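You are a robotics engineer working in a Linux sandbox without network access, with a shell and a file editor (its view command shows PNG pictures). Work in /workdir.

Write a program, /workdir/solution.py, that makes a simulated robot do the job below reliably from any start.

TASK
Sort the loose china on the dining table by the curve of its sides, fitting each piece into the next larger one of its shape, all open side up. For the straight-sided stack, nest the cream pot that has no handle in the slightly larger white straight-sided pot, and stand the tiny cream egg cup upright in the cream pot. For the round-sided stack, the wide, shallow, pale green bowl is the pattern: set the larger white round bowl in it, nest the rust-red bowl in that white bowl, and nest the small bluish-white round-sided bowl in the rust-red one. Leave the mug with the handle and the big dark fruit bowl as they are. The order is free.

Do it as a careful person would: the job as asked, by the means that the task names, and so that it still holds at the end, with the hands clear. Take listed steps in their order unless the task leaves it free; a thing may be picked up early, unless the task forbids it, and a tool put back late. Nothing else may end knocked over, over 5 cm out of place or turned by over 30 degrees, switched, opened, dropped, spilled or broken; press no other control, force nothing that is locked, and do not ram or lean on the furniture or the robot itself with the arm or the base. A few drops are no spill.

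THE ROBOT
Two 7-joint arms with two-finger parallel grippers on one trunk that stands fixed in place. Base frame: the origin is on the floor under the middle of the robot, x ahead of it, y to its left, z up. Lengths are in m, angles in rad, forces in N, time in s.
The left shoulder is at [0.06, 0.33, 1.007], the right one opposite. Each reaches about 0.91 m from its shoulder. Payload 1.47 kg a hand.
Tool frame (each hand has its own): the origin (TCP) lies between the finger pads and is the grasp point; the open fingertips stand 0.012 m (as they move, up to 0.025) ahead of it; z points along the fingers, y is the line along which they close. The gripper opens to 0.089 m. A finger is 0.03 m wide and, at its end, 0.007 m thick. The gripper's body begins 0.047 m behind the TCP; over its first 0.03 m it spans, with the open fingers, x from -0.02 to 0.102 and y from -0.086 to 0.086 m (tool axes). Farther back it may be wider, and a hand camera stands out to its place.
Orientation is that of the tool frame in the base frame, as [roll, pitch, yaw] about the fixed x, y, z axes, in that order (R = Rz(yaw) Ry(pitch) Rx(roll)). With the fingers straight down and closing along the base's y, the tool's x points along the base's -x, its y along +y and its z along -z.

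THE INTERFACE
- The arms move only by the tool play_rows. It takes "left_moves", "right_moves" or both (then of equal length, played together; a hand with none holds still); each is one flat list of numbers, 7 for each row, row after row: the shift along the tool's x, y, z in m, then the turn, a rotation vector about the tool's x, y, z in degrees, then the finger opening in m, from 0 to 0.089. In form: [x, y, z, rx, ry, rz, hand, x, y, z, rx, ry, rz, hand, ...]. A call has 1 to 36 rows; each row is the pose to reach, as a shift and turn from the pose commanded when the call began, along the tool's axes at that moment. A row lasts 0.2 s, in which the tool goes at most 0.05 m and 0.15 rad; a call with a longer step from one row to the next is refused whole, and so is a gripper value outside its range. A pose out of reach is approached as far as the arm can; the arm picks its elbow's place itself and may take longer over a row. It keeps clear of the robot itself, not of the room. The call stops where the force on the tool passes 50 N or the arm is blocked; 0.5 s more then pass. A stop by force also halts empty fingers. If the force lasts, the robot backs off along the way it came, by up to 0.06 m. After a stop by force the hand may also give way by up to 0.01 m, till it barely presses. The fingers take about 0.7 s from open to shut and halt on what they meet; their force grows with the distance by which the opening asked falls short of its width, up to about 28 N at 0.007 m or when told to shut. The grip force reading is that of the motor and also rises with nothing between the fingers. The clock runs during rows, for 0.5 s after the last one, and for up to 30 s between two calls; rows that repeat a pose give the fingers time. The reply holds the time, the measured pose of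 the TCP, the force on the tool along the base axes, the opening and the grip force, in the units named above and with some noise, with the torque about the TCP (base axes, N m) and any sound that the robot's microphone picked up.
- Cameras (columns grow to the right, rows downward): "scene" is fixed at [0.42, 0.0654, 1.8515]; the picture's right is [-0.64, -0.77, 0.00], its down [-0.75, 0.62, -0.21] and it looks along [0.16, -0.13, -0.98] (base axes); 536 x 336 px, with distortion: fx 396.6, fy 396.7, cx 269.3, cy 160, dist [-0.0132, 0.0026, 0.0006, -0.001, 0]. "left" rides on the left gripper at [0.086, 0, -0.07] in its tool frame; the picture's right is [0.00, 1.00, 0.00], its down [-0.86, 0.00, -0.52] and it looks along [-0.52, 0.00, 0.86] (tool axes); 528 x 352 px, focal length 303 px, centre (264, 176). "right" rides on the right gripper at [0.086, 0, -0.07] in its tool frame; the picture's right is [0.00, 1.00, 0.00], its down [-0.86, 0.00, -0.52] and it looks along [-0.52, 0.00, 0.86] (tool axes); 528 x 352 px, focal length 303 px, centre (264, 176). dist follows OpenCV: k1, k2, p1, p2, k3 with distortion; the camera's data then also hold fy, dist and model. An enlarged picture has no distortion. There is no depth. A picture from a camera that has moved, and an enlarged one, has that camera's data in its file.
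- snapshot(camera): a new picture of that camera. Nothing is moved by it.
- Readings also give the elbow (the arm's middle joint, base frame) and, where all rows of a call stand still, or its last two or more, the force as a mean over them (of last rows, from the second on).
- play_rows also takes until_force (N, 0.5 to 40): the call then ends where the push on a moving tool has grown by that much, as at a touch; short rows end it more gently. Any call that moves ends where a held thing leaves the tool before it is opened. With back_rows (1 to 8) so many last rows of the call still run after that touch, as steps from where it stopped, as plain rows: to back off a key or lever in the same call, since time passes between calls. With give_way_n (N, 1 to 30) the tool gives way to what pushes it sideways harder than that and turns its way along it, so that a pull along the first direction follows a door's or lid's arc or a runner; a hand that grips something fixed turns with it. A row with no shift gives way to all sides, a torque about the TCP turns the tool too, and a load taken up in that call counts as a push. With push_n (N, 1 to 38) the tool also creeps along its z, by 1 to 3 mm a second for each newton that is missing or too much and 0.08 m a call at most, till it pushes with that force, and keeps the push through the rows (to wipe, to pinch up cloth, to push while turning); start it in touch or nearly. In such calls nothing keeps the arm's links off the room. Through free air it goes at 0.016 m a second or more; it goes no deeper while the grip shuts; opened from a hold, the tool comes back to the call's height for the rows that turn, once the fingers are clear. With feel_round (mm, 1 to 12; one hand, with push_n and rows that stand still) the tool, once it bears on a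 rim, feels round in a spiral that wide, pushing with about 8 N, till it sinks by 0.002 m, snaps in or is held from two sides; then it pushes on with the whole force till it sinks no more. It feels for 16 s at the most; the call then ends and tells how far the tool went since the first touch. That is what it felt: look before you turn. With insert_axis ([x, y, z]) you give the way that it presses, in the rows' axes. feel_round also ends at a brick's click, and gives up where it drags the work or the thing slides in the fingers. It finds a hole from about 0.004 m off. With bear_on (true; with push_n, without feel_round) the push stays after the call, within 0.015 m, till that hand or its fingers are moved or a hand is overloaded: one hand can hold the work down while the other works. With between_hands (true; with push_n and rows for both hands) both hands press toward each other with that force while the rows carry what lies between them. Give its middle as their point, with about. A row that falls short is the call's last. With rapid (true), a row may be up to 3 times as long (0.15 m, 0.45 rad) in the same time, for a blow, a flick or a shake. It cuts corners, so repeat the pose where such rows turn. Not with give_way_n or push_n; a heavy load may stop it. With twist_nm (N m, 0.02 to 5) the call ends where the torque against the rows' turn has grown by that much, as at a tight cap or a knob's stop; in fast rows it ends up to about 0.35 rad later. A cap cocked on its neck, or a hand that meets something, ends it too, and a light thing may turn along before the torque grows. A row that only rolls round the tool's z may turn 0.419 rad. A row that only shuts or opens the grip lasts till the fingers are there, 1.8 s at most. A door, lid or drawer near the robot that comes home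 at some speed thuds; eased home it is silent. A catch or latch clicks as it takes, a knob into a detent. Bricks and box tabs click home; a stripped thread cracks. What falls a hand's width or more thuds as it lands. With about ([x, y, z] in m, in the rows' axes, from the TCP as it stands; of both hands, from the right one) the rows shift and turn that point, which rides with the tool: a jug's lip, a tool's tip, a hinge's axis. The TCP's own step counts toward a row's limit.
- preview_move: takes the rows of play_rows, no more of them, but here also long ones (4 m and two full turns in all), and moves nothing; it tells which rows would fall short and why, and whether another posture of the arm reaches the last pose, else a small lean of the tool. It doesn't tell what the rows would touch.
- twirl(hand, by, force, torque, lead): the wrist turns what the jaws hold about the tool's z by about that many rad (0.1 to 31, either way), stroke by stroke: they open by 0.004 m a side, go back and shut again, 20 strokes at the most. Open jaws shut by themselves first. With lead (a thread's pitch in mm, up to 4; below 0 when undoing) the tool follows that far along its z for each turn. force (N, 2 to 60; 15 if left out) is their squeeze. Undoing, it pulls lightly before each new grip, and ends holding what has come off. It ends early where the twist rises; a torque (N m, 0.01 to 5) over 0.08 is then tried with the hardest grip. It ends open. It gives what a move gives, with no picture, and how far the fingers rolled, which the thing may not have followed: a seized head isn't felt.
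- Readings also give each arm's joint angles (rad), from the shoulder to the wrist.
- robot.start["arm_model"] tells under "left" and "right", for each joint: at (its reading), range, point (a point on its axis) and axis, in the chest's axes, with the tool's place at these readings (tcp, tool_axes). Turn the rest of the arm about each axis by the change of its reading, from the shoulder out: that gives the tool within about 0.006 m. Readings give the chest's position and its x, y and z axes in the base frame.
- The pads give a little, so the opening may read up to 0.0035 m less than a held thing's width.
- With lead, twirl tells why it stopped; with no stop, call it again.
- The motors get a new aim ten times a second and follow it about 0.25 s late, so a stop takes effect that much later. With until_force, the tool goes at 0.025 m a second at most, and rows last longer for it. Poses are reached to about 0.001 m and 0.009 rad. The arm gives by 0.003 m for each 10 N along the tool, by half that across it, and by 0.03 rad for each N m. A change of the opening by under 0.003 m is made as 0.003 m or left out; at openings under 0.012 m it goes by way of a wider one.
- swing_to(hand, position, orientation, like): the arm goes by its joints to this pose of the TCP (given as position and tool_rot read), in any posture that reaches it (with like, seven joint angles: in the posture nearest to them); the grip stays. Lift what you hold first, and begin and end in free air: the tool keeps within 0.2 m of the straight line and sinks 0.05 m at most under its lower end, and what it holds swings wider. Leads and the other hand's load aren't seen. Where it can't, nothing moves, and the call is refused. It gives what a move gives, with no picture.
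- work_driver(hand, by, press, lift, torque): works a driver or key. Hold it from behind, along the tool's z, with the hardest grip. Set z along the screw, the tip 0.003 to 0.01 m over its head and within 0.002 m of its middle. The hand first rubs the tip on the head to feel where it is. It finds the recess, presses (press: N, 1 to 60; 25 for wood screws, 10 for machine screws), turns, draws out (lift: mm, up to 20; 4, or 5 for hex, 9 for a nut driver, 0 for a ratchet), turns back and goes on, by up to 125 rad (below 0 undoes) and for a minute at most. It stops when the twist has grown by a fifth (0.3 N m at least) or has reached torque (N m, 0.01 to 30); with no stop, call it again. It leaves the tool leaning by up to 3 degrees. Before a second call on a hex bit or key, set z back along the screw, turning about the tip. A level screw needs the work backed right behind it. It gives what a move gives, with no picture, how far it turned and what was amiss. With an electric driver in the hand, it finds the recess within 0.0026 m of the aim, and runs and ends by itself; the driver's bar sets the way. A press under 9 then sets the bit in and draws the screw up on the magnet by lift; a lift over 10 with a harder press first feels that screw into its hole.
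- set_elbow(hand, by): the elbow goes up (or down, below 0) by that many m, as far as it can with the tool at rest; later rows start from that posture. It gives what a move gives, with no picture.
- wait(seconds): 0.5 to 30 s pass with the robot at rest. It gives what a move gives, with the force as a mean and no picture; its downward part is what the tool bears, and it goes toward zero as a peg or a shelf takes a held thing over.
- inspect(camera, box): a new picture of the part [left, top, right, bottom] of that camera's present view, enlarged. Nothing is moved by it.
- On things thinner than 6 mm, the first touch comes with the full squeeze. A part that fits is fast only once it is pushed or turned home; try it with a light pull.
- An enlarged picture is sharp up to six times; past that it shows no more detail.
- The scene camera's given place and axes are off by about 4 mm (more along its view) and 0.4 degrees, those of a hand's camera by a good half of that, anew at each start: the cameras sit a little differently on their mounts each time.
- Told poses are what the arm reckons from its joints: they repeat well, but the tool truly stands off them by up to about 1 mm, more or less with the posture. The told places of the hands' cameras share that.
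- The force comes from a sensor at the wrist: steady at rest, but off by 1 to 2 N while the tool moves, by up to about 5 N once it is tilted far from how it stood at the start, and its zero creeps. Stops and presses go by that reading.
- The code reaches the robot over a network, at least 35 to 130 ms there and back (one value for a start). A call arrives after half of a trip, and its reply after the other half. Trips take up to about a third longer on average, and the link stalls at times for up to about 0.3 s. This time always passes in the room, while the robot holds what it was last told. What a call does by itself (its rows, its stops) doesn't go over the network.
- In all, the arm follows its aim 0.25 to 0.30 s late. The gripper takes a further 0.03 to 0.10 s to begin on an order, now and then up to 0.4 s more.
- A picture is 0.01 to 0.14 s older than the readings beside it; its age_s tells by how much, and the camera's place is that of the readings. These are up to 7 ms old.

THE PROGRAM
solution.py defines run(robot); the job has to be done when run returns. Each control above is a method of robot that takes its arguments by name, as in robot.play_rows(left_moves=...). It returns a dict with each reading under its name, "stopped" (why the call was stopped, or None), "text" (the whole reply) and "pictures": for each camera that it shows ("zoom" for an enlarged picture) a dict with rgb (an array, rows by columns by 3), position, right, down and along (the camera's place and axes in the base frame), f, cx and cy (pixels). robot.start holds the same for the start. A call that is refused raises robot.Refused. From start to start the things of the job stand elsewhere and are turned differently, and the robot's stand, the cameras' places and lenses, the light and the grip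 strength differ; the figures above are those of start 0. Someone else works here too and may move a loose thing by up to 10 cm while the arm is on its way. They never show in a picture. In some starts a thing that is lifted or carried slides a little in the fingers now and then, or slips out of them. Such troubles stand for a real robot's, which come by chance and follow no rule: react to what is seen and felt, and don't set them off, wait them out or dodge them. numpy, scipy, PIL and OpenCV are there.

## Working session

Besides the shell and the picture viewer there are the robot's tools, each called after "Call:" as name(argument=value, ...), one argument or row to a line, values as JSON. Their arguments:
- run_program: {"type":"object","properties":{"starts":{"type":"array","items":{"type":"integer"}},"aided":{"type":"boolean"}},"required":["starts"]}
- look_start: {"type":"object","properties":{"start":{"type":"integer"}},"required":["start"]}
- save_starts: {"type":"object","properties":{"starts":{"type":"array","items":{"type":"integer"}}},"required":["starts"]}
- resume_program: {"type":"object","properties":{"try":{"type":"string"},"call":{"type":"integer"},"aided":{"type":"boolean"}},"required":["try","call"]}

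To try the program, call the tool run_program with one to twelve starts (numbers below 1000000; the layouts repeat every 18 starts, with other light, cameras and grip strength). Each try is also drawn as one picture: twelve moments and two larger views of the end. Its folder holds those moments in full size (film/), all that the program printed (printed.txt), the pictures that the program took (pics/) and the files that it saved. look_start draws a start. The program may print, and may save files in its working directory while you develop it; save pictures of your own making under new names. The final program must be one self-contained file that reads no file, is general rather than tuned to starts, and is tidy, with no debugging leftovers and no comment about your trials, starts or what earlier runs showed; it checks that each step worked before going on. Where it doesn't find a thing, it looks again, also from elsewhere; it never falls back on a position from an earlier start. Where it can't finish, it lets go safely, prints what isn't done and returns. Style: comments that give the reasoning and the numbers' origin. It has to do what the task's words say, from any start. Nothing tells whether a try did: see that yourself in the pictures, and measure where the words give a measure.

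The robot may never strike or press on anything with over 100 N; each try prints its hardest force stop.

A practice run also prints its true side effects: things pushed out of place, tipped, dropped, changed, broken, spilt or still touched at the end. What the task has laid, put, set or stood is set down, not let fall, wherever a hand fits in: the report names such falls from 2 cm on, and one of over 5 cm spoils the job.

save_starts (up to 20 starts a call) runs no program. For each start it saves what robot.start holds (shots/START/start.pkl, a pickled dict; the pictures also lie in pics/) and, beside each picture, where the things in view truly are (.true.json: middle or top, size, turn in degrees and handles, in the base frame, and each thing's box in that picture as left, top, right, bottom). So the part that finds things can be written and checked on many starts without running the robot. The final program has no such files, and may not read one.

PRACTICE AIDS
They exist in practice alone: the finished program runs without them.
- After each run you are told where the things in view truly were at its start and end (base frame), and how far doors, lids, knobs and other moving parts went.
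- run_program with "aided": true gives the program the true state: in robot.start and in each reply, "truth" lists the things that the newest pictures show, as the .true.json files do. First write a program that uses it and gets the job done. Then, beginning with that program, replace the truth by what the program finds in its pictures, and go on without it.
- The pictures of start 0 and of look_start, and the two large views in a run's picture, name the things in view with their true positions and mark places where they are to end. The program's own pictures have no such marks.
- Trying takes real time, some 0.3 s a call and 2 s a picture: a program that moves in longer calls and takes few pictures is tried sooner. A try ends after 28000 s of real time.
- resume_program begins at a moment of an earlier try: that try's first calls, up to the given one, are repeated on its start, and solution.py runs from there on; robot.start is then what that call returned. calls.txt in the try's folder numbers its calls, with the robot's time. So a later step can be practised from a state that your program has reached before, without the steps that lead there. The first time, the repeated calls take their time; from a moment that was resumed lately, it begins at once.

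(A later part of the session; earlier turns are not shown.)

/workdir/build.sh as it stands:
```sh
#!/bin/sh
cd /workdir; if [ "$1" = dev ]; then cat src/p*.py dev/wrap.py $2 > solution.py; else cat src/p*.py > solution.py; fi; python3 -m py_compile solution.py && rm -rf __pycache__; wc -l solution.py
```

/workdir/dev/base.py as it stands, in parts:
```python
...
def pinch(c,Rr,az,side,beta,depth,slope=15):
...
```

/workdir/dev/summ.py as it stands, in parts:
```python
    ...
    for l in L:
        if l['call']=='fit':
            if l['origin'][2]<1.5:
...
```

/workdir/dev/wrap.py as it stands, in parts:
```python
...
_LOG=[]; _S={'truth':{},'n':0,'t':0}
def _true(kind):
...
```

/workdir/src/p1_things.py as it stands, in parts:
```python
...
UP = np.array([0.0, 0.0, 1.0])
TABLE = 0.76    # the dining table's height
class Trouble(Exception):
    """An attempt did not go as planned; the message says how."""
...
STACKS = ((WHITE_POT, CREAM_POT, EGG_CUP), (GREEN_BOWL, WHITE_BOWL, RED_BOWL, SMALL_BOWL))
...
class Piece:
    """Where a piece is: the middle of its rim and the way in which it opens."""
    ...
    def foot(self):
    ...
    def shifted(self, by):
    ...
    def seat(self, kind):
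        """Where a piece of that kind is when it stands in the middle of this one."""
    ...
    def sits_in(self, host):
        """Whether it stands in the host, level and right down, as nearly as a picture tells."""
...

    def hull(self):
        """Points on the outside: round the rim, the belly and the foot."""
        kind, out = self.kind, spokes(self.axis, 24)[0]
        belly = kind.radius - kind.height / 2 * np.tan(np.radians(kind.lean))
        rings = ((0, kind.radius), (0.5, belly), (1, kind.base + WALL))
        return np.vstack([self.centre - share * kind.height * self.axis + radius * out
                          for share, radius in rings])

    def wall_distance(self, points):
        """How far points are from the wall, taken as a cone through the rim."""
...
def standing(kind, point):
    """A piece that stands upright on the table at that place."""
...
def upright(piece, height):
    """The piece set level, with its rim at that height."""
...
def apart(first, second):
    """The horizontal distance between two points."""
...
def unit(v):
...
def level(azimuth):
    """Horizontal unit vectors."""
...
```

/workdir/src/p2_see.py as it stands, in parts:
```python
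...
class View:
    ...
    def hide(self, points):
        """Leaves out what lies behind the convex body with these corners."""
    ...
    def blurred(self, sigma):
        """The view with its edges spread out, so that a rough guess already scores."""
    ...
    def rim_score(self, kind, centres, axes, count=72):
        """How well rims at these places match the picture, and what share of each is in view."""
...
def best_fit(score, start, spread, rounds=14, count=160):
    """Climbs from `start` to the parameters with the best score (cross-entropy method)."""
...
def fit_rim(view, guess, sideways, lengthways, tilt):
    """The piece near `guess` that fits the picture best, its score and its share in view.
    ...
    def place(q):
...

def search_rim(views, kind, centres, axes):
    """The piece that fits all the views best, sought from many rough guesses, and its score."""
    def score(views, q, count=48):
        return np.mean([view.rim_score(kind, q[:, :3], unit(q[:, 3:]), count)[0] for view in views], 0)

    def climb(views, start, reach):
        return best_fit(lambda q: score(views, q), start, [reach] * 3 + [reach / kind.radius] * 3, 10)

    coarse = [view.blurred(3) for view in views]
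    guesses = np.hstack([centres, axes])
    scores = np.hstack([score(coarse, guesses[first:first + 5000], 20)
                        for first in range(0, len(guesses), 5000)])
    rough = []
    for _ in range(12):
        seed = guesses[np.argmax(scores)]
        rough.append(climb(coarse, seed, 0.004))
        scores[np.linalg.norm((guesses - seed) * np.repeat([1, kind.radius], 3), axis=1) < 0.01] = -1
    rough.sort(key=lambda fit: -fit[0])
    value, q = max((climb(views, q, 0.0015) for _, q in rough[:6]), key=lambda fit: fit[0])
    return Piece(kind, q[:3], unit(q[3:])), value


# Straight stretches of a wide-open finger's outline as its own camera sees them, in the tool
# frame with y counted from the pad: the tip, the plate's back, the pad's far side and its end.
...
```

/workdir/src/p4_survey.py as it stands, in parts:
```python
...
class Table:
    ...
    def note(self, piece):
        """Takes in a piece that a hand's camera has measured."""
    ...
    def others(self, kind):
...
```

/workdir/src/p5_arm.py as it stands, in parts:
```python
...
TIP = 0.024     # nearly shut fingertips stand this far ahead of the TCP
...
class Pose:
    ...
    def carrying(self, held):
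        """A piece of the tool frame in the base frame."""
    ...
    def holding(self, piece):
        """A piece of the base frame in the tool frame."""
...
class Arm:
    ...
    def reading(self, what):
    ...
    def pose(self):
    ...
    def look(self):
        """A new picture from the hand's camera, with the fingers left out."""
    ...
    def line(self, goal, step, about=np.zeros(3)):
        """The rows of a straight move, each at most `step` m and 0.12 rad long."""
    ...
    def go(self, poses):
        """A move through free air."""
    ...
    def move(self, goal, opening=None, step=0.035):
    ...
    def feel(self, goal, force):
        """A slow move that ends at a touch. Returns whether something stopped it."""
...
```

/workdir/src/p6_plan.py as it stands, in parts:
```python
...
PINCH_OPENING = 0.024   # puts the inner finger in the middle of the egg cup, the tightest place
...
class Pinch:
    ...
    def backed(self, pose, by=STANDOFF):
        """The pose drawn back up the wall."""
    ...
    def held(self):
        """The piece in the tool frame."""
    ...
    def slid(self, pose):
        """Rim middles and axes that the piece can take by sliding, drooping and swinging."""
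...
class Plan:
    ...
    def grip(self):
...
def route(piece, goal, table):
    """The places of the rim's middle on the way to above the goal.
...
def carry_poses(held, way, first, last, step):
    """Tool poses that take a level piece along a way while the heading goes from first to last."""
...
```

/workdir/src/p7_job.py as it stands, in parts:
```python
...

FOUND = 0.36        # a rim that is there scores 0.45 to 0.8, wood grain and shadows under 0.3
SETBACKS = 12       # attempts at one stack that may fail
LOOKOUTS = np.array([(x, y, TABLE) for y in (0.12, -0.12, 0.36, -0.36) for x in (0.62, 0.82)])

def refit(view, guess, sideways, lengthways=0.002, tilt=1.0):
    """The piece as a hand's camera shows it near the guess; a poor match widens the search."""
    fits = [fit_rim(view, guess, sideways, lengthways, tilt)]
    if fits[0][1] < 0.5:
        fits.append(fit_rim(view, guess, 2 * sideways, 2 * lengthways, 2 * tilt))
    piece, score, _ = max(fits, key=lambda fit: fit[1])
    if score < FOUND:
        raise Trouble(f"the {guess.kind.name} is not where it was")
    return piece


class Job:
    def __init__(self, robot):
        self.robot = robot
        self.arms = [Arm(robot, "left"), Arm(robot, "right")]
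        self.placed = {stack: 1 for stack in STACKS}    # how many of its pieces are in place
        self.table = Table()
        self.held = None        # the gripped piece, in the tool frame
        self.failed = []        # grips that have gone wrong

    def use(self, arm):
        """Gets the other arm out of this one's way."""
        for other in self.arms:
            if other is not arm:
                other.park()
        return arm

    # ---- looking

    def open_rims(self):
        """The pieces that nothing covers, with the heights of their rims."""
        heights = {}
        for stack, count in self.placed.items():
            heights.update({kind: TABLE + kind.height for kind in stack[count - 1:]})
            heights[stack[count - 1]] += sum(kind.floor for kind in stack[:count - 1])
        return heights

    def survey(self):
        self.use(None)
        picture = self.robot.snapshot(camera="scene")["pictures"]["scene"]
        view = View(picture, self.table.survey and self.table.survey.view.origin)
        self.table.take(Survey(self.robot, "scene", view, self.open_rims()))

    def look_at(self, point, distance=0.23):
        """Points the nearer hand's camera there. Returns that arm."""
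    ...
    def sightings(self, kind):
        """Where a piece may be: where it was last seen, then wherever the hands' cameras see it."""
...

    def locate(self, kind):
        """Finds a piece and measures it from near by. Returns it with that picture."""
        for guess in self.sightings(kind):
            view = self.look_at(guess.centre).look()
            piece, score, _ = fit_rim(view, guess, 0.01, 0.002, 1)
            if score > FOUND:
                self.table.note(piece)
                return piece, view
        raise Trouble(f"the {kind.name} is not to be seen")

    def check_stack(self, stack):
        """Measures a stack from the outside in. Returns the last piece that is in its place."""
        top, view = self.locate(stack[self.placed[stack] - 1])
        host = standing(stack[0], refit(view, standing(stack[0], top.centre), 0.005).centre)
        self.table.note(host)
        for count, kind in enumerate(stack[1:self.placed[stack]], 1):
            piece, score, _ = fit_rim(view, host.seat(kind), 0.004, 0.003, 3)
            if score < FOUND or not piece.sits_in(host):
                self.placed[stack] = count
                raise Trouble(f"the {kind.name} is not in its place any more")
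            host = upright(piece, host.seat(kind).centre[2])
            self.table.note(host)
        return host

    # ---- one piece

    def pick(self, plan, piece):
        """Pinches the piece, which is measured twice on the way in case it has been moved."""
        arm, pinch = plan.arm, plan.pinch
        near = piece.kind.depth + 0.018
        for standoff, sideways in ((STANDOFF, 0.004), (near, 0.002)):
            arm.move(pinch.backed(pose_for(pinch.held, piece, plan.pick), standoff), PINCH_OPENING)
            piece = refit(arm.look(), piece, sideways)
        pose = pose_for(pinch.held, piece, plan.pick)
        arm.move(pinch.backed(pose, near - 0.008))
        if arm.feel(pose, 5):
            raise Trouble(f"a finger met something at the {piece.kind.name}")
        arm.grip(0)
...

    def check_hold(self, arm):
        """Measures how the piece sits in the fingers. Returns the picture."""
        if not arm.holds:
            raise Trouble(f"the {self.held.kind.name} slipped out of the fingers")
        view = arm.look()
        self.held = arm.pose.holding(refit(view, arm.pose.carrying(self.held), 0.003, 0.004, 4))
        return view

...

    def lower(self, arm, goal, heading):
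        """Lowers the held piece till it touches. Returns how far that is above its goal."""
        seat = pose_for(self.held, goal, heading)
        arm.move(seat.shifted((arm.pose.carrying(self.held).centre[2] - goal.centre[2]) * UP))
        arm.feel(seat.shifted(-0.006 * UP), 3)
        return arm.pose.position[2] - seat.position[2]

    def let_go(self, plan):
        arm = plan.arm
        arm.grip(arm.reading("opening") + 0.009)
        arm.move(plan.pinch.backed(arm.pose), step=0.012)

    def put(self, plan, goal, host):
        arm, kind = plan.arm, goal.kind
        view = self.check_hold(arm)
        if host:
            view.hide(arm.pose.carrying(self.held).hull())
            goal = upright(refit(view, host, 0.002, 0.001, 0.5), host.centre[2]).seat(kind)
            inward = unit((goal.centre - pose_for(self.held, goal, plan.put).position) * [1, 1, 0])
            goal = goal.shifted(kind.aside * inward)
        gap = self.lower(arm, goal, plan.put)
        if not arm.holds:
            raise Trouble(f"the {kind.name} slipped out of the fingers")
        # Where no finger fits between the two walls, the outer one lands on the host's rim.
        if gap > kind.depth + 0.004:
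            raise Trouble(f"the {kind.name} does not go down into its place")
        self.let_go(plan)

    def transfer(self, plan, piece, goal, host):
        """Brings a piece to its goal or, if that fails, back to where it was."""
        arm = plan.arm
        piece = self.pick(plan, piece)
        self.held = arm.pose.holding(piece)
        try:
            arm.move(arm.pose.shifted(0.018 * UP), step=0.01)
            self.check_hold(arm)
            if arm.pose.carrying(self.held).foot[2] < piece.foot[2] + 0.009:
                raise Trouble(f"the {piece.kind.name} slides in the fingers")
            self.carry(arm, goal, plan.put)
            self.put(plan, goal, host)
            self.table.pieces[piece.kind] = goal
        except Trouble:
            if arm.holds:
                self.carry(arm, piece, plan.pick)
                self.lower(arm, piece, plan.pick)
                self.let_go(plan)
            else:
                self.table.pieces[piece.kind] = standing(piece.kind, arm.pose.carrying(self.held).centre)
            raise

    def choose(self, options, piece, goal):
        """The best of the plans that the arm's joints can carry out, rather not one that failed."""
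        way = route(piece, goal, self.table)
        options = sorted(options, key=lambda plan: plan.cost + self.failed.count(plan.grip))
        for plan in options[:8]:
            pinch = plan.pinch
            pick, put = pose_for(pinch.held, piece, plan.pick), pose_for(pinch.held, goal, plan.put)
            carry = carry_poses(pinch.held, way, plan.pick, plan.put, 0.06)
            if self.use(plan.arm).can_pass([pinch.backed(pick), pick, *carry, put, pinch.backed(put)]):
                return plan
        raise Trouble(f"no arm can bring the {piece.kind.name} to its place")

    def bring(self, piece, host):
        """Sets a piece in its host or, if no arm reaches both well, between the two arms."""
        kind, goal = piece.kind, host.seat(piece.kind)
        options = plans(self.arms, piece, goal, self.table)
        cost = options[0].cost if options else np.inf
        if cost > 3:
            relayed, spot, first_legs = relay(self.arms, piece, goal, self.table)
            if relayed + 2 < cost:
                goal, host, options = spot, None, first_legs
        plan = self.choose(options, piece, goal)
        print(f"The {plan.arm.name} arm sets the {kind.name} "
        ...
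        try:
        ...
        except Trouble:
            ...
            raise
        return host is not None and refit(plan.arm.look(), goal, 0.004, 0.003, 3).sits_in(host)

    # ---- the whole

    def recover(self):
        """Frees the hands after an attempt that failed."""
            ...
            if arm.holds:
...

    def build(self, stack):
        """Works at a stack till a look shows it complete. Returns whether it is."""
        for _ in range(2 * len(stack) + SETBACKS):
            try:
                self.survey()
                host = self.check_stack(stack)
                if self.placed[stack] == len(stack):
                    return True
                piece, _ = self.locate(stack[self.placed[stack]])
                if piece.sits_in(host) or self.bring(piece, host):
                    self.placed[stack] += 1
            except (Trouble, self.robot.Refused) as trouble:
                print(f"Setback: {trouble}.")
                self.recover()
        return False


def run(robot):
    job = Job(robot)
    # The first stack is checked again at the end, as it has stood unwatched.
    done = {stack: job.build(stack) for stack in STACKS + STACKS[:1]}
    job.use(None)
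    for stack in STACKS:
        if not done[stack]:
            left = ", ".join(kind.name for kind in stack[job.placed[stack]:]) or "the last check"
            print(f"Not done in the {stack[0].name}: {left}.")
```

```bash
cd /workdir && cp -r src /tmp/src_before_fall && python3 - <<'EOF'
import re
def sub(path, old, new):
    s=open(path).read(); assert s.count(old)==1,(path,old,s.count(old)); open(path,'w').write(s.replace(old,new))

# ---- search for a fallen piece
s=open('src/p2_see.py').read()
a=s.index('def search_rim'); b=s.index('# Straight stretches')
s=s[:a]+'''def search_rim(views, guess, others):
    """Seeks a piece that may have slid away or come to lean on another. Returns it and its score.

    One view leaves open whether an edge is the rim's outer one or the inner one of a nearer rim,
    and which way an ellipse is tilted. Two views from places apart settle both.
    """
    kind, random, count = guess.kind, np.random.default_rng(0), 300000
    tilt = np.radians(60) * random.random((count, 1))
    axes = np.sin(tilt) * level(random.uniform(0, 2 * np.pi, count)) + np.cos(tilt) * UP
    centres = guess.centre + random.normal(0, 0.04, (count, 3))
    drop = np.maximum(kind.height * np.cos(tilt) + kind.base * np.sin(tilt), kind.radius * np.sin(tilt))
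    centres[:, 2:] = TABLE + drop + 0.04 * random.random((count, 1))

    def score(views, q, count=48):
        return np.mean([view.rim_score(kind, q[:, :3], unit(q[:, 3:]), count)[0] for view in views], 0)

    def climb(views, start, reach):
        return best_fit(lambda q: score(views, q), start, [reach] * 3 + [reach / kind.radius] * 3, 10)

    coarse = [view.blurred(3) for view in views]
    guesses = np.hstack([centres, axes])
    scores = np.hstack([score(coarse, part, 16) for part in np.split(guesses, 60)])
    fits = []
    for _ in range(20):
        seed = guesses[np.argmax(scores)]
        scores[np.linalg.norm((guesses - seed) * np.repeat([1, kind.radius], 3), axis=1) < 0.015] = -1
        value, q = climb(views, climb(coarse, seed, 0.004)[1], 0.0015)
        fits.append((Piece(kind, q[:3], unit(q[3:])), value))
    return max([fit for fit in fits if fit[0].rests(others)] + [(guess, 0)], key=lambda fit: fit[1])


'''+s[b:]
open('src/p2_see.py','w').write(s)

sub('src/p1_things.py','''    def hull(self):''','''    def rests(self, others):
        """Whether it can be where it is: standing on the table, or in touch with another piece."""
        hull = self.hull()
        touches = any(other.wall_distance(hull).min() < 0.012 for other in others)
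        return hull[:, 2].min() > TABLE - 0.008 and (self.stands or touches)

    def hull(self):''')

sub('src/p7_job.py','''FOUND = 0.36        # a rim that is there scores 0.45 to 0.8, wood grain and shadows under 0.3
''','''FOUND = 0.36        # a rim that is there scores 0.45 to 0.8, wood grain and shadows under 0.3
SURE = 0.5          # a fit that has caught only part of a rim scores less than this
''')
sub('src/p7_job.py','if fits[0][1] < 0.5:','if fits[0][1] < SURE:')
sub('src/p7_job.py','''        self.use(None)
        picture = self.robot.snapshot''','''        self.clear()
        picture = self.robot.snapshot''')
sub('src/p7_job.py','''    # ---- looking
''','''    def clear(self):
        """Frees the hands, wherever an attempt has left them, and takes them off the table."""
        for arm in self.arms:
            if arm.holds:
                arm.feel(arm.pose.shifted((TABLE + TIP - arm.pose.position[2]) * UP), 3)
            if arm.asked == 0:
                arm.grip(PINCH_OPENING)
            if arm.pose.position[2] < TABLE + 0.13:     # a swing may sink by 0.05 m
                arm.move(arm.pose.shifted((TABLE + 0.16 - arm.pose.position[2]) * UP), step=0.012)
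        self.use(None)

    # ---- looking
''')
s=open('src/p7_job.py').read()
a=s.index('    def locate('); b=s.index('    # ---- one piece')
s=s[:a]+'''    def locate(self, kind):
        """Finds a piece and measures it from near by. Returns it with that picture."""
        for guess in self.sightings(kind):
            arm = self.look_at(guess.centre)
            view = self.uncovered(arm.look(), kind)
            piece, score, _ = fit_rim(view, guess, 0.01, 0.002, 1)
            if score < SURE or kind in self.fallen:
                second = self.look_at(guess.centre + [0, arm.sign * 0.08, 0]).look()
                piece, score = search_rim([view, self.uncovered(second, kind)], guess, self.table.others(kind))
            if score > FOUND:
                self.table.note(piece)
                return piece, view
        raise Trouble(f"the {kind.name} is not to be seen")

    def uncovered(self, view, kind):
        """The view without what is hidden by a fallen piece of another kind."""
        for other in self.table.others(kind):
            if other.kind in self.fallen:
                view.hide(other.hull())
        return view

    def check_stack(self, stack):
        """Measures a stack from the outside in. Returns the last piece that is in its place."""
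        top, view = self.locate(stack[self.placed[stack] - 1])
        host = standing(stack[0], refit(view, standing(stack[0], top.centre), 0.005).centre)
        self.table.note(host)
        for count, kind in enumerate(stack[1:self.placed[stack]], 1):
            piece, score, _ = fit_rim(view, host.seat(kind), 0.004, 0.003, 3)
            if score < FOUND or not piece.sits_in(host):
                self.placed[stack] = count
                self.fallen.add(kind)
                raise Trouble(f"the {kind.name} is not in its place any more")
            host = upright(piece, host.seat(kind).centre[2])
            self.table.note(host)
        return host

'''+s[b:]
a=s.index('    def check_hold('); b=s.index('    def lower(')
s=s[:a]+'''    def check_hold(self, plan):
        """Measures how the piece sits in the fingers. Returns the picture."""
        arm, kind = plan.arm, plan.pinch.kind
        if not arm.holds:
            raise Trouble(f"the {kind.name} slipped out of the fingers")
        view = arm.look()
        fits = [fit_rim(view, arm.pose.carrying(self.held), 0.003, 0.004, 4)]
        if fits[0][1] < SURE:
            centres, axes = plan.pinch.slid(arm.pose)
            best = np.argmax(view.rim_score(kind, centres, axes, 36)[0])
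            fits.append(fit_rim(view, Piece(kind, centres[best], axes[best]), 0.002, 0.002, 2))
        piece, score, _ = max(fits, key=lambda fit: fit[1])
        if score < FOUND:
            raise Trouble(f"the {kind.name} has shifted in the fingers")
        self.held = arm.pose.holding(piece)
        return view

    def carry(self, arm, goal, heading):
        """Takes the held piece, level, to above its goal."""
        piece = arm.pose.carrying(self.held)
        way = route(piece, goal, self.table)
        if piece.tilt > 9:      # its foot swings out as it is levelled, so it is lifted clear first
            arm.move(arm.pose.shifted(way[0] - piece.centre), step=0.01)
        poses = carry_poses(self.held, way, arm.pose.heading, heading, 0.022)
        arm.go(arm.line(poses[0], 0.02, self.held.centre) + poses[1:])

'''+s[b:]
s=s.replace('view = self.check_hold(arm)','view = self.check_hold(plan)').replace('self.check_hold(arm)','self.check_hold(plan)')
s=s.replace('''            if arm.holds:
                self.carry(arm, piece, plan.pick)
                self.lower(arm, piece, plan.pick)
                self.let_go(plan)
            else:
                self.table.pieces[piece.kind] = standing(piece.kind, arm.pose.carrying(self.held).centre)
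            raise
''','''            if arm.holds and piece.stands:
                self.carry(arm, piece, plan.pick)
                self.lower(arm, piece, plan.pick)
                self.let_go(plan)
            raise
        finally:
            self.table.pieces[piece.kind] = ...
''') if False else s
a=s.index('    def transfer('); b=s.index('    def choose(')
s=s[:a]+'''    def transfer(self, plan, piece, goal, host):
        """Brings a piece to its goal or, if that fails, back to where it stood."""
        arm, kind = plan.arm, piece.kind
        piece = self.pick(plan, piece)
        self.held = arm.pose.holding(piece)
        self.fallen.add(kind)       # till it has been set down
        try:
            arm.move(arm.pose.shifted(0.018 * UP), step=0.01)
            self.check_hold(plan)
            if arm.pose.carrying(self.held).foot[2] < piece.foot[2] + 0.009:
                raise Trouble(f"the {kind.name} slides in the fingers")
            self.carry(arm, goal, plan.put)
            self.put(plan, goal, host)
        except Trouble:
            if arm.holds and piece.stands:
                self.carry(arm, piece, plan.pick)
                self.lower(arm, piece, plan.pick)
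                self.let_go(plan, piece)
            else:
                self.table.pieces[kind] = standing(kind, arm.pose.carrying(self.held).centre)
            raise

'''+s[b:]
s=s.replace('''    def let_go(self, plan):
        arm = plan.arm
        arm.grip(arm.reading("opening") + 0.009)
        arm.move(plan.pinch.backed(arm.pose), step=0.012)
''','''    def let_go(self, plan, goal):
        """Opens the fingers just enough, draws them back and looks where the piece has settled."""
        arm = plan.arm
        self.table.pieces[goal.kind] = goal
        arm.grip(arm.reading("opening") + 0.009)
        arm.move(plan.pinch.backed(arm.pose), step=0.012)
        piece, score, _ = fit_rim(arm.look(), goal, 0.004, 0.003, 3)
        if score > SURE and piece.tilt < 9:
            self.table.pieces[goal.kind] = piece
            self.fallen.discard(goal.kind)
''')
s=s.replace('''        self.let_go(plan)

    def transfer''','''        self.let_go(plan, goal)

    def transfer''')
s=s.replace('''        return host is not None and refit(plan.arm.look(), goal, 0.004, 0.003, 3).sits_in(host)
''','''        return host and kind not in self.fallen and self.table.pieces[kind].sits_in(host)
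''')
s=s.replace('''        self.failed = []        # grips that have gone wrong
''','''        self.failed = []        # grips that have gone wrong
        self.fallen = set()     # kinds that were not seen to stand after they left the fingers
''')
a=s.index('    def recover('); 
s=s[:a]+'''    def build(self, stack):
        """Works at a stack till a look shows it complete. Returns whether it is."""
        for _ in range(2 * len(stack) + SETBACKS):
            try:
                self.survey()
                if self.placed[stack] == len(stack):
                    self.check_stack(stack)
                    return True
                piece, _ = self.locate(stack[self.placed[stack]])
                host = self.check_stack(stack)
                if piece.sits_in(host) or self.bring(piece, host):
                    self.fallen.discard(piece.kind)
                    self.placed[stack] += 1
            except (Trouble, self.robot.Refused) as trouble:
                print(f"Setback: {trouble}.")
        return False


def run(robot):
    job = Job(robot)
    # The first stack is checked again at the end, as it has stood unwatched.
    done = {stack: job.build(stack) for stack in STACKS + STACKS[:1]}
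    try:
        job.clear()
    except (Trouble, robot.Refused) as trouble:
        print(f"The hands are not drawn right back: {trouble}.")
    for stack in STACKS:
        if not done[stack]:
            left = ", ".join(kind.name for kind in stack[job.placed[stack]:]) or "the last check"
            print(f"Not done in the {stack[0].name}: {left}.")
'''
open('src/p7_job.py','w').write(s)
EOF
cat > dev/drop.py <<'EOF'

# ======== dev: forced drops near the host
_carry=Job.carry; _dropped={}; _rng=np.random.default_rng()
def _carry2(self,arm,goal,heading):
    k=goal.kind; stack=[s for s in STACKS if k in s][0]; host=stack[stack.index(k)-1]
    if goal.foot[2]<TABLE+0.003 or _dropped.get(k,0)>=_NDROP: return _carry(self,arm,goal,heading)
    piece=arm.pose.carrying(self.held)
    d=_rng.uniform(0.1,0.9)*(host.radius+k.radius)
    if apart(piece.centre,goal.centre)<d+0.01: return _carry(self,arm,goal,heading)
    _dropped[k]=_dropped.get(k,0)+1
    way=route(piece,goal,self.table)
    poses=carry_poses(self.held,way,arm.pose.heading,heading,0.022)
    n=[i for i,p in enumerate(poses) if apart(p.carrying(self.held).centre,goal.centre)>d][-1]
    arm.go(arm.line(poses[0],0.02,self.held.centre)+poses[1:n+1])
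    print(f"  DROP {k.name} at {apart(arm.pose.carrying(self.held).centre,goal.centre):.3f} of {host.radius+k.radius:.3f}")
    arm.grip(0.02); arm.grip(0.02); arm.grip(0)
    print("  DROPPED",_true(k))
    raise Trouble("forced drop")
Job.carry=_carry2
_NDROP=1
EOF
cat >> dev/wrap.py <<'EOF'
_search_rim=search_rim
def search_rim(views,guess,others):
    t0=_tm.process_time(); r=_search_rim(views,guess,others); o=_true(guess.kind); p=r[0]; err=''
    if o and o.get('centre'):
        mid=p.centre-p.axis*p.kind.height/2; err=f"err {np.round((mid-o['centre'])*1e3,1)} true tilt {o['tilt']}"
    _LOG.append(dict(n=_S['n'],call='search',kind=guess.kind.name,guess=(guess.centre,guess.axis),others=[(q.kind.name,q.centre,q.axis) for q in others],fit=(p.centre,p.axis),score=r[1],origins=[v.origin for v in views],truth=dict(_S['truth'])))
    print(f"     SEARCH #{_S['n']} {guess.kind.name} at {np.round(p.centre,3)} moved {np.round((p.centre-guess.centre)*1e3,1)} tilt {p.tilt:.1f} score {r[1]:.2f} {err} cpu {_tm.process_time()-t0:.0f}")
    return r
EOF
sed -i "s/if l\['call'\]=='fit':\$/if l['call']=='search': continue\n        if l['call']=='fit':/" dev/summ.py dev/logs.py; cat dev/logs.py | sed -n 8,18p; ./build.sh dev dev/drop.py
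```

```text
    """every fit made in a hand picture: dict with picture, readings, truth"""
    L=pickle.load(open(run+'/log.pkl','rb')); st={}; out=[]; pic=None; k=0
    for l in L:
        if l['call']=='search': continue
        if l['call']=='fit':
            if l['origin'][2]<1.5: out.append({**l,'pic':pic,'cam':cam,'st':dict(st),'run':run,'second':k>0}); k+=1
        else:
            st.update({a:b for a,b in l['rep'].items() if a!='pictures'})
            if l['call']=='snapshot': cam=l['args']['camera']; pic=l['rep']['pictures'][cam]; k=0
    return out
def view_of(f):
1247 solution.py
```

```bash
cd /workdir && python3 - <<'EOF'
s=open('src/p1_things.py').read()
a=s.index('    def rests('); b=s.index('    def hull(')
s=s[:a]+'''    def rests(self, others):
        """Whether it can be where it is: standing on the table, or in or against another piece."""
        near = any(apart(self.centre, other.centre) < self.kind.radius + other.kind.radius + 0.02
                   for other in others)
        return self.hull()[:, 2].min() > TABLE - 0.008 and (self.stands or near)

'''+s[b:]
open('src/p1_things.py','w').write(s)
EOF
./build.sh dev dev/drop.py
```

```text
1247 solution.py
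```

Call:
run_program(
  starts=[14,15,16,17],
  aided=true,
)

```text
start 14: the program ran to its end; ended at 1337 s after 920 calls; force stops 0; side effects: counter sugar tipped; picture: runs/016_start14/film.png
truly, at the start (base frame, m): sugar pot middle [0.632, -0.05, 0.788], turned 53.0 degrees; sugar basin1 top [0.807, -0.163, 0.765], turned 40.0 degrees; egg cup middle [0.526, -0.024, 0.784], turned -63.0 degrees; counter sugar top [0.632, -0.05, 0.765], turned 53.0 degrees; cereal bowl middle [0.63, -0.28, 0.788], turned 90.0 degrees; pasta bowl4 top [0.81, 0.06, 0.767], turned 90.0 degrees; soup bowl middle [0.594, 0.148, 0.791], turned -49.0 degrees; cereal bowl4 top [0.63, -0.28, 0.767], turned 90.0 degrees; dessert dish middle [0.8, -0.305, 0.783], turned -97.0 degrees; soup bowl3 top [0.594, 0.148, 0.767], turned -49.0 degrees
truly, at the end (base frame, m): sugar pot middle [0.803, -0.162, 0.818], turned 14.0 degrees; egg cup middle [0.526, -0.024, 0.784], turned -63.0 degrees; counter sugar top [0.786, -0.164, 0.804], turned 14.0 degrees; cereal bowl middle [0.802, 0.064, 0.795], turned 129.0 degrees; pasta bowl4 top [0.811, 0.062, 0.767], turned 90.0 degrees; soup bowl middle [0.803, 0.063, 0.805], turned -9.0 degrees; cereal bowl4 top [0.802, 0.064, 0.774], turned 129.0 degrees; dessert dish middle [0.802, 0.067, 0.804], turned 160.0 degrees; soup bowl3 top [0.803, 0.063, 0.781], turned -9.0 degrees; napkin middle [0.679, -0.498, 0.761], its own corners [[0.818, -0.635, 0.761], [0.808, -0.36, 0.762], [0.541, -0.361, 0.766], [0.541, -0.639, 0.761]], 99% lying open
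truly, parts that move: right dining table drawer slides from 0 (shut) to 605 (open) mm: 0 at the start, 0 to 0 on the way, 0 at the end; left dining table drawer slides from 0 (shut) to 605 (open) mm: 0 at the start, 0 to 0 on the way, 0 at the end
.8, 1.6, 0.7] op 0.0889 0.1 
The left arm sets the cream pot down for the other arm.
  PLAN left side 1 slant 0 pick 73 put -22 cost 1.2
   #918 t1332.9 play_ l 16r p[0.7466, 0.1827, 0.9563] F[-0.1, 0.4, -0.2] q[-0.7, 1.1, 1.2, 1.3, -0.3, 1.0, 1.4] op 0.0235 0.1 | [0.803, -0.162, 0.818] tilt 53 z [0.768, 0.868] 
     fit #919 cream pot at [0.798 0.101 0.906] moved [ 5.5 -5.1  7.3] tilt 40.6 score 0.23 seen 0.90 err [ -4.  245.   67.2] true tilt 53
     fit #919 cream pot at [0.798 0.101 0.906] moved [ 6.1 -4.6  7. ] tilt 40.1 score 0.23 seen 0.89 err [ -3.6 245.6  66.8] true tilt 53
Setback: the cream pot is not where it was.
   #920 t1336.8 swing l 0r p[0.3797, 0.5798, 1.0296] F[-0.2, 0.9, 0.1] q[-2.3, 0.9, 2.1, 2.1, -0.7, 1.6, 0.6] op 0.0235 0.1 | [0.803, -0.162, 0.818] tilt 53 z [0.768, 0.868] 
Not done in the white pot: cream pot, egg cup.
robot t 1336.8 calls 920 cpu 452 real 3710
===================================================================================================================================================================================================================================================================================================================================================================================================================================================================================================================================================================================================================================================================================================================================================================================================================================================================================================================================================================================================================================================================================================================================================================================================================================================================================================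=============================================================================================================================================================================================================================================================================================================================================================

start 15: the program ran to its end; ended at 1324 s after 885 calls; force stops 0; side effects: none; picture: runs/016_start15/film.png
truly, at the start (base frame, m): sugar pot middle [0.573, 0.015, 0.788], turned -113.0 degrees; sugar basin1 top [0.797, 0.006, 0.765], turned 140.0 degrees; egg cup middle [0.583, 0.131, 0.784], turned -76.0 degrees; counter sugar top [0.573, 0.015, 0.765], turned -113.0 degrees; cereal bowl middle [0.63, -0.13, 0.788], turned 90.0 degrees; pasta bowl4 top [0.81, 0.21, 0.767], turned 90.0 degrees; soup bowl middle [0.606, 0.26, 0.791], turned -80.0 degrees; cereal bowl4 top [0.63, -0.13, 0.767], turned 90.0 degrees; dessert dish middle [0.841, -0.209, 0.783], turned 57.0 degrees; soup bowl3 top [0.606, 0.26, 0.767], turned -80.0 degrees; napkin middle [0.679, -0.348, 0.761], its own corners [[0.818, -0.485, 0.761], [0.808, -0.21, 0.762], [0.541, -0.211, 0.766], [0.541, -0.489, 0.761]], 99% lying open
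truly, at the end (base frame, m): sugar pot middle [0.806, 0.045, 0.793], turned -94.0 degrees; sugar basin1 top [0.805, 0.041, 0.765], turned 157.0 degrees; egg cup middle [0.649, 0.047, 0.784], turned -108.0 degrees; counter sugar top [0.806, 0.045, 0.77], turned -94.0 degrees; cereal bowl middle [0.812, 0.211, 0.795], turned 117.0 degrees; pasta bowl4 top [0.81, 0.21, 0.767], turned 90.0 degrees; soup bowl middle [0.81, 0.214, 0.805], turned -13.0 degrees; cereal bowl4 top [0.812, 0.211, 0.774], turned 117.0 degrees; dessert dish middle [0.813, 0.212, 0.804], turned 12.0 degrees; soup bowl3 top [0.81, 0.214, 0.781], turned -13.0 degrees; napkin middle [0.697, 0.552, 0.761], its own corners [[0.867, 0.42, 0.762], [0.833, 0.7, 0.764], [0.547, 0.674, 0.761], [0.58, 0.396, 0.761]], 100% lying open
truly, parts that move: right dining table drawer slides from 0 (shut) to 605 (open) mm: 0 at the start, 0 to 0 on the way, 0 at the end
#881 egg cup at [0.758 0.235 0.815] moved [-123.   36.  -21.] tilt 72.8 score 0.76 err [131.9 183.8  24.2] true tilt 180 cpu 6
   #883 t1317.6 play_ l 12r p[0.747, 0.0751, 0.9437] F[-0.2, -0.5, -1.8] q[-0.4, 0.9, 1.1, 1.4, -1.1, 0.8, 1.3] op 0.0887 0.0 
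     fit #884 cream pot at [0.806 0.047 0.822] moved [-0.7  0.6  2.6] tilt 0.3 score 0.78 seen 1.00 err [0.  1.9 1.7] true tilt 0
     fit #884 white pot at [0.805 0.043 0.821] moved [-1.1 -4.2  0.8] tilt 0.4 score 0.70 seen 1.00 err [0.1 1.5 0.8] true tilt 0
     fit #884 cream pot at [0.806 0.047 0.823] moved [0.9 4.4 3.2] tilt 0.7 score 0.79 seen 1.00 err [-0.3  2.3  2.7] true tilt 0
Setback: no arm can bring the egg cup to its place.
   #885 t1324.4 swing l 0r p[0.38, 0.5805, 1.0296] F[-0.1, -0.9, 0.7] q[-2.3, 0.9, 2.1, 2.1, -0.7, 1.6, 0.6] op 0.0887 0.1 
Not done in the white pot: egg cup.
robot t 1324.4 calls 885 cpu 451 real 3622
================================================================================================================================================================================================================================================================================================================================================================================================================================================================================================================================================================================================================================================================================================================================================================================================================================================================================================================================================================================================================================================================================================================================================================================================================================================================================================================================================================================================================================================================================================================================================================================================================================================================

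start 16: the program ran to its end; ended at 2108 s after 1671 calls; force stops 0; side effects: none; picture: runs/016_start16/film.png
truly, at the start (base frame, m): sugar pot middle [0.562, -0.013, 0.788], turned -75.0 degrees; sugar basin1 top [0.787, -0.092, 0.765], turned 116.0 degrees; egg cup middle [0.549, 0.088, 0.784], turned 134.0 degrees; counter sugar top [0.562, -0.013, 0.765], turned -75.0 degrees; cereal bowl middle [0.63, -0.23, 0.788], turned 90.0 degrees; pasta bowl4 top [0.81, 0.11, 0.767], turned 90.0 degrees; soup bowl middle [0.61, 0.21, 0.791], turned 90.0 degrees; cereal bowl4 top [0.63, -0.23, 0.767], turned 90.0 degrees; dessert dish middle [0.816, -0.287, 0.783], turned -12.0 degrees; soup bowl3 top [0.61, 0.21, 0.767], turned 90.0 degrees
truly, at the end (base frame, m): sugar pot middle [0.785, -0.085, 0.793], turned -87.0 degrees; sugar basin1 top [0.785, -0.085, 0.765], turned 113.0 degrees; egg cup middle [0.788, -0.087, 0.794], turned 101.0 degrees; counter sugar top [0.785, -0.085, 0.77], turned -87.0 degrees; cereal bowl middle [0.807, 0.112, 0.795], turned 156.0 degrees; pasta bowl4 top [0.81, 0.11, 0.767], turned 90.0 degrees; soup bowl middle [0.81, 0.111, 0.805], turned 133.0 degrees; cereal bowl4 top [0.807, 0.112, 0.774], turned 156.0 degrees; dessert dish middle [0.675, 0.063, 0.792], turned -65.0 degrees; soup bowl3 top [0.81, 0.111, 0.781], turned 133.0 degrees; napkin middle [0.679, -0.448, 0.761], its own corners [[0.818, -0.585, 0.761], [0.808, -0.31, 0.762], [0.541, -0.311, 0.766], [0.541, -0.589, 0.761]], 99% lying open; napkin middle [0.697, 0.452, 0.761], its own corners [[0.867, 0.32, 0.762], [0.833, 0.6, 0.764], [0.547, 0.574, 0.761], [0.58, 0.296, 0.761]], 100% lying open
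truly, parts that move: right dining table drawer slides from 0 (shut) to 605 (open) mm: 0 at the start, 0 to 0 on the way, 0 at the end
tilt 30
   #1669 t2103.6 play_ r 17r p[0.7282, -0.1066, 0.9445] F[0.3, -2.0, 1.2] q[-0.6, 1.0, 1.3, 1.6, -1.3, 0.9, -0.1] op 0.089 0.1 
     fit #1670 egg cup at [ 0.788 -0.087  0.821] moved [-2.4  2.   1.3] tilt 0.6 score 0.79 seen 1.00 err [0.2 0.2 3.1] true tilt 0
     fit #1670 white pot at [ 0.785 -0.085  0.819] moved [-2.8  1.9 -1.1] tilt 0.3 score 0.72 seen 1.00 err [ 0.   0.3 -1.1] true tilt 0
     fit #1670 cream pot at [ 0.785 -0.085  0.823] moved [ 0.2 -0.   3.3] tilt 0.6 score 0.79 seen 1.00 err [0.4 0.5 2.8] true tilt 0
     fit #1670 egg cup at [ 0.788 -0.087  0.821] moved [ 2.6 -1.9  3.1] tilt 1.3 score 0.79 seen 1.00 err [0.4 0.  3.1] true tilt 0
   #1671 t2108.1 swing r 0r p[0.3804, -0.5796, 1.0298] F[0.4, -2.3, 1.3] q[-2.3, 0.8, 2.1, 2.1, -0.7, 1.5, 0.6] op 0.089 0.0 
Not done in the pale green bowl: small bluish-white bowl.
robot t 2108.1 calls 1671 cpu 597 real 5394
====================================================================================================================================================================================================================================================================================================================================================================================================================================================================================================================================================================================================================================================================================================================================================================================================================================================================================================================================================================================================================================================================================================================================================================================================================================================================================================================================================================================================================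============================================================================================================================================================================================================================================

start 17: the program ran to its end; ended at 3109 s after 2264 calls; force stops 0; side effects: counter sugar tipped; picture: runs/016_start17/film.png
truly, at the start (base frame, m): sugar pot middle [0.649, -0.075, 0.788], turned -177.0 degrees; sugar basin1 top [0.771, -0.178, 0.765], turned 103.0 degrees; egg cup middle [0.539, -0.019, 0.784], turned 118.0 degrees; counter sugar top [0.649, -0.075, 0.765], turned -177.0 degrees; cereal bowl middle [0.579, -0.28, 0.788], turned 109.0 degrees; pasta bowl4 top [0.81, 0.01, 0.767], turned 90.0 degrees; soup bowl middle [0.555, 0.105, 0.791], turned -91.0 degrees; cereal bowl4 top [0.579, -0.28, 0.767], turned 109.0 degrees; dessert dish middle [0.84, -0.421, 0.783], turned 117.0 degrees; soup bowl3 top [0.555, 0.105, 0.767], turned -91.0 degrees; napkin middle [0.697, 0.353, 0.761], its own corners [[0.867, 0.22, 0.762], [0.833, 0.5, 0.764], [0.547, 0.475, 0.761], [0.58, 0.196, 0.761]], 100% lying open
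truly, at the end (base frame, m): 
truly, parts that move: left dining table drawer slides from 0 (shut) to 605 (open) mm: 0 at the start, 0 to 0 on the way, 0 at the end
0888 0.0 
     fit #2258 white pot at [ 0.774 -0.177  0.821] moved [ 2.5 -1.4  1.5] tilt 0.4 score 0.74 seen 0.74 err [1.5 1.6 1.5] true tilt 0
   #2260 t3105.1 play_ r 20r p[0.755, -0.2961, 1.011] F[-1.1, 0.9, 2.7] q[-0.6, 1.0, 1.4, 1.1, -1.1, 1.4, -1.0] op 0.0888 0.0 
     fit #2262 white pot at [ 0.883 -0.657  0.82 ] moved [-2.8 -3.7 -0.5] tilt 2.5 score 0.47 seen 1.00 err [ 110.8 -477.4   -0.5] true tilt 0
     fit #2263 small bluish-white bowl at [ 0.839 -0.421  0.806] moved [ 1.8 -0.6  0.4] tilt 0.3 score 0.71 seen 1.00 err [-0.6  0.   0.4] true tilt 0
Setback: the cream pot is not to be seen.
   #2264 t3109.3 swing r 0r p[0.3803, -0.5798, 1.0298] F[-0.7, 0.8, 2.0] q[-2.2, 0.9, 2.1, 2.1, -0.8, 1.6, 0.7] op 0.0888 0.2 
Not done in the white pot: cream pot, egg cup.
Not done in the pale green bowl: rust-red bowl, small bluish-white bowl.
robot t 3109.3 calls 2264 cpu 955 real 10417
=================================================================================================================================================================================================================================================================================================================================================================================================================================================================================================================================================================================================================================================================================================================================================================================================================================================================================================================================================================================================================================================================================================================================================================================================================================================================================================================================================================================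===============================================================================================================================================================================================================================================================================
```

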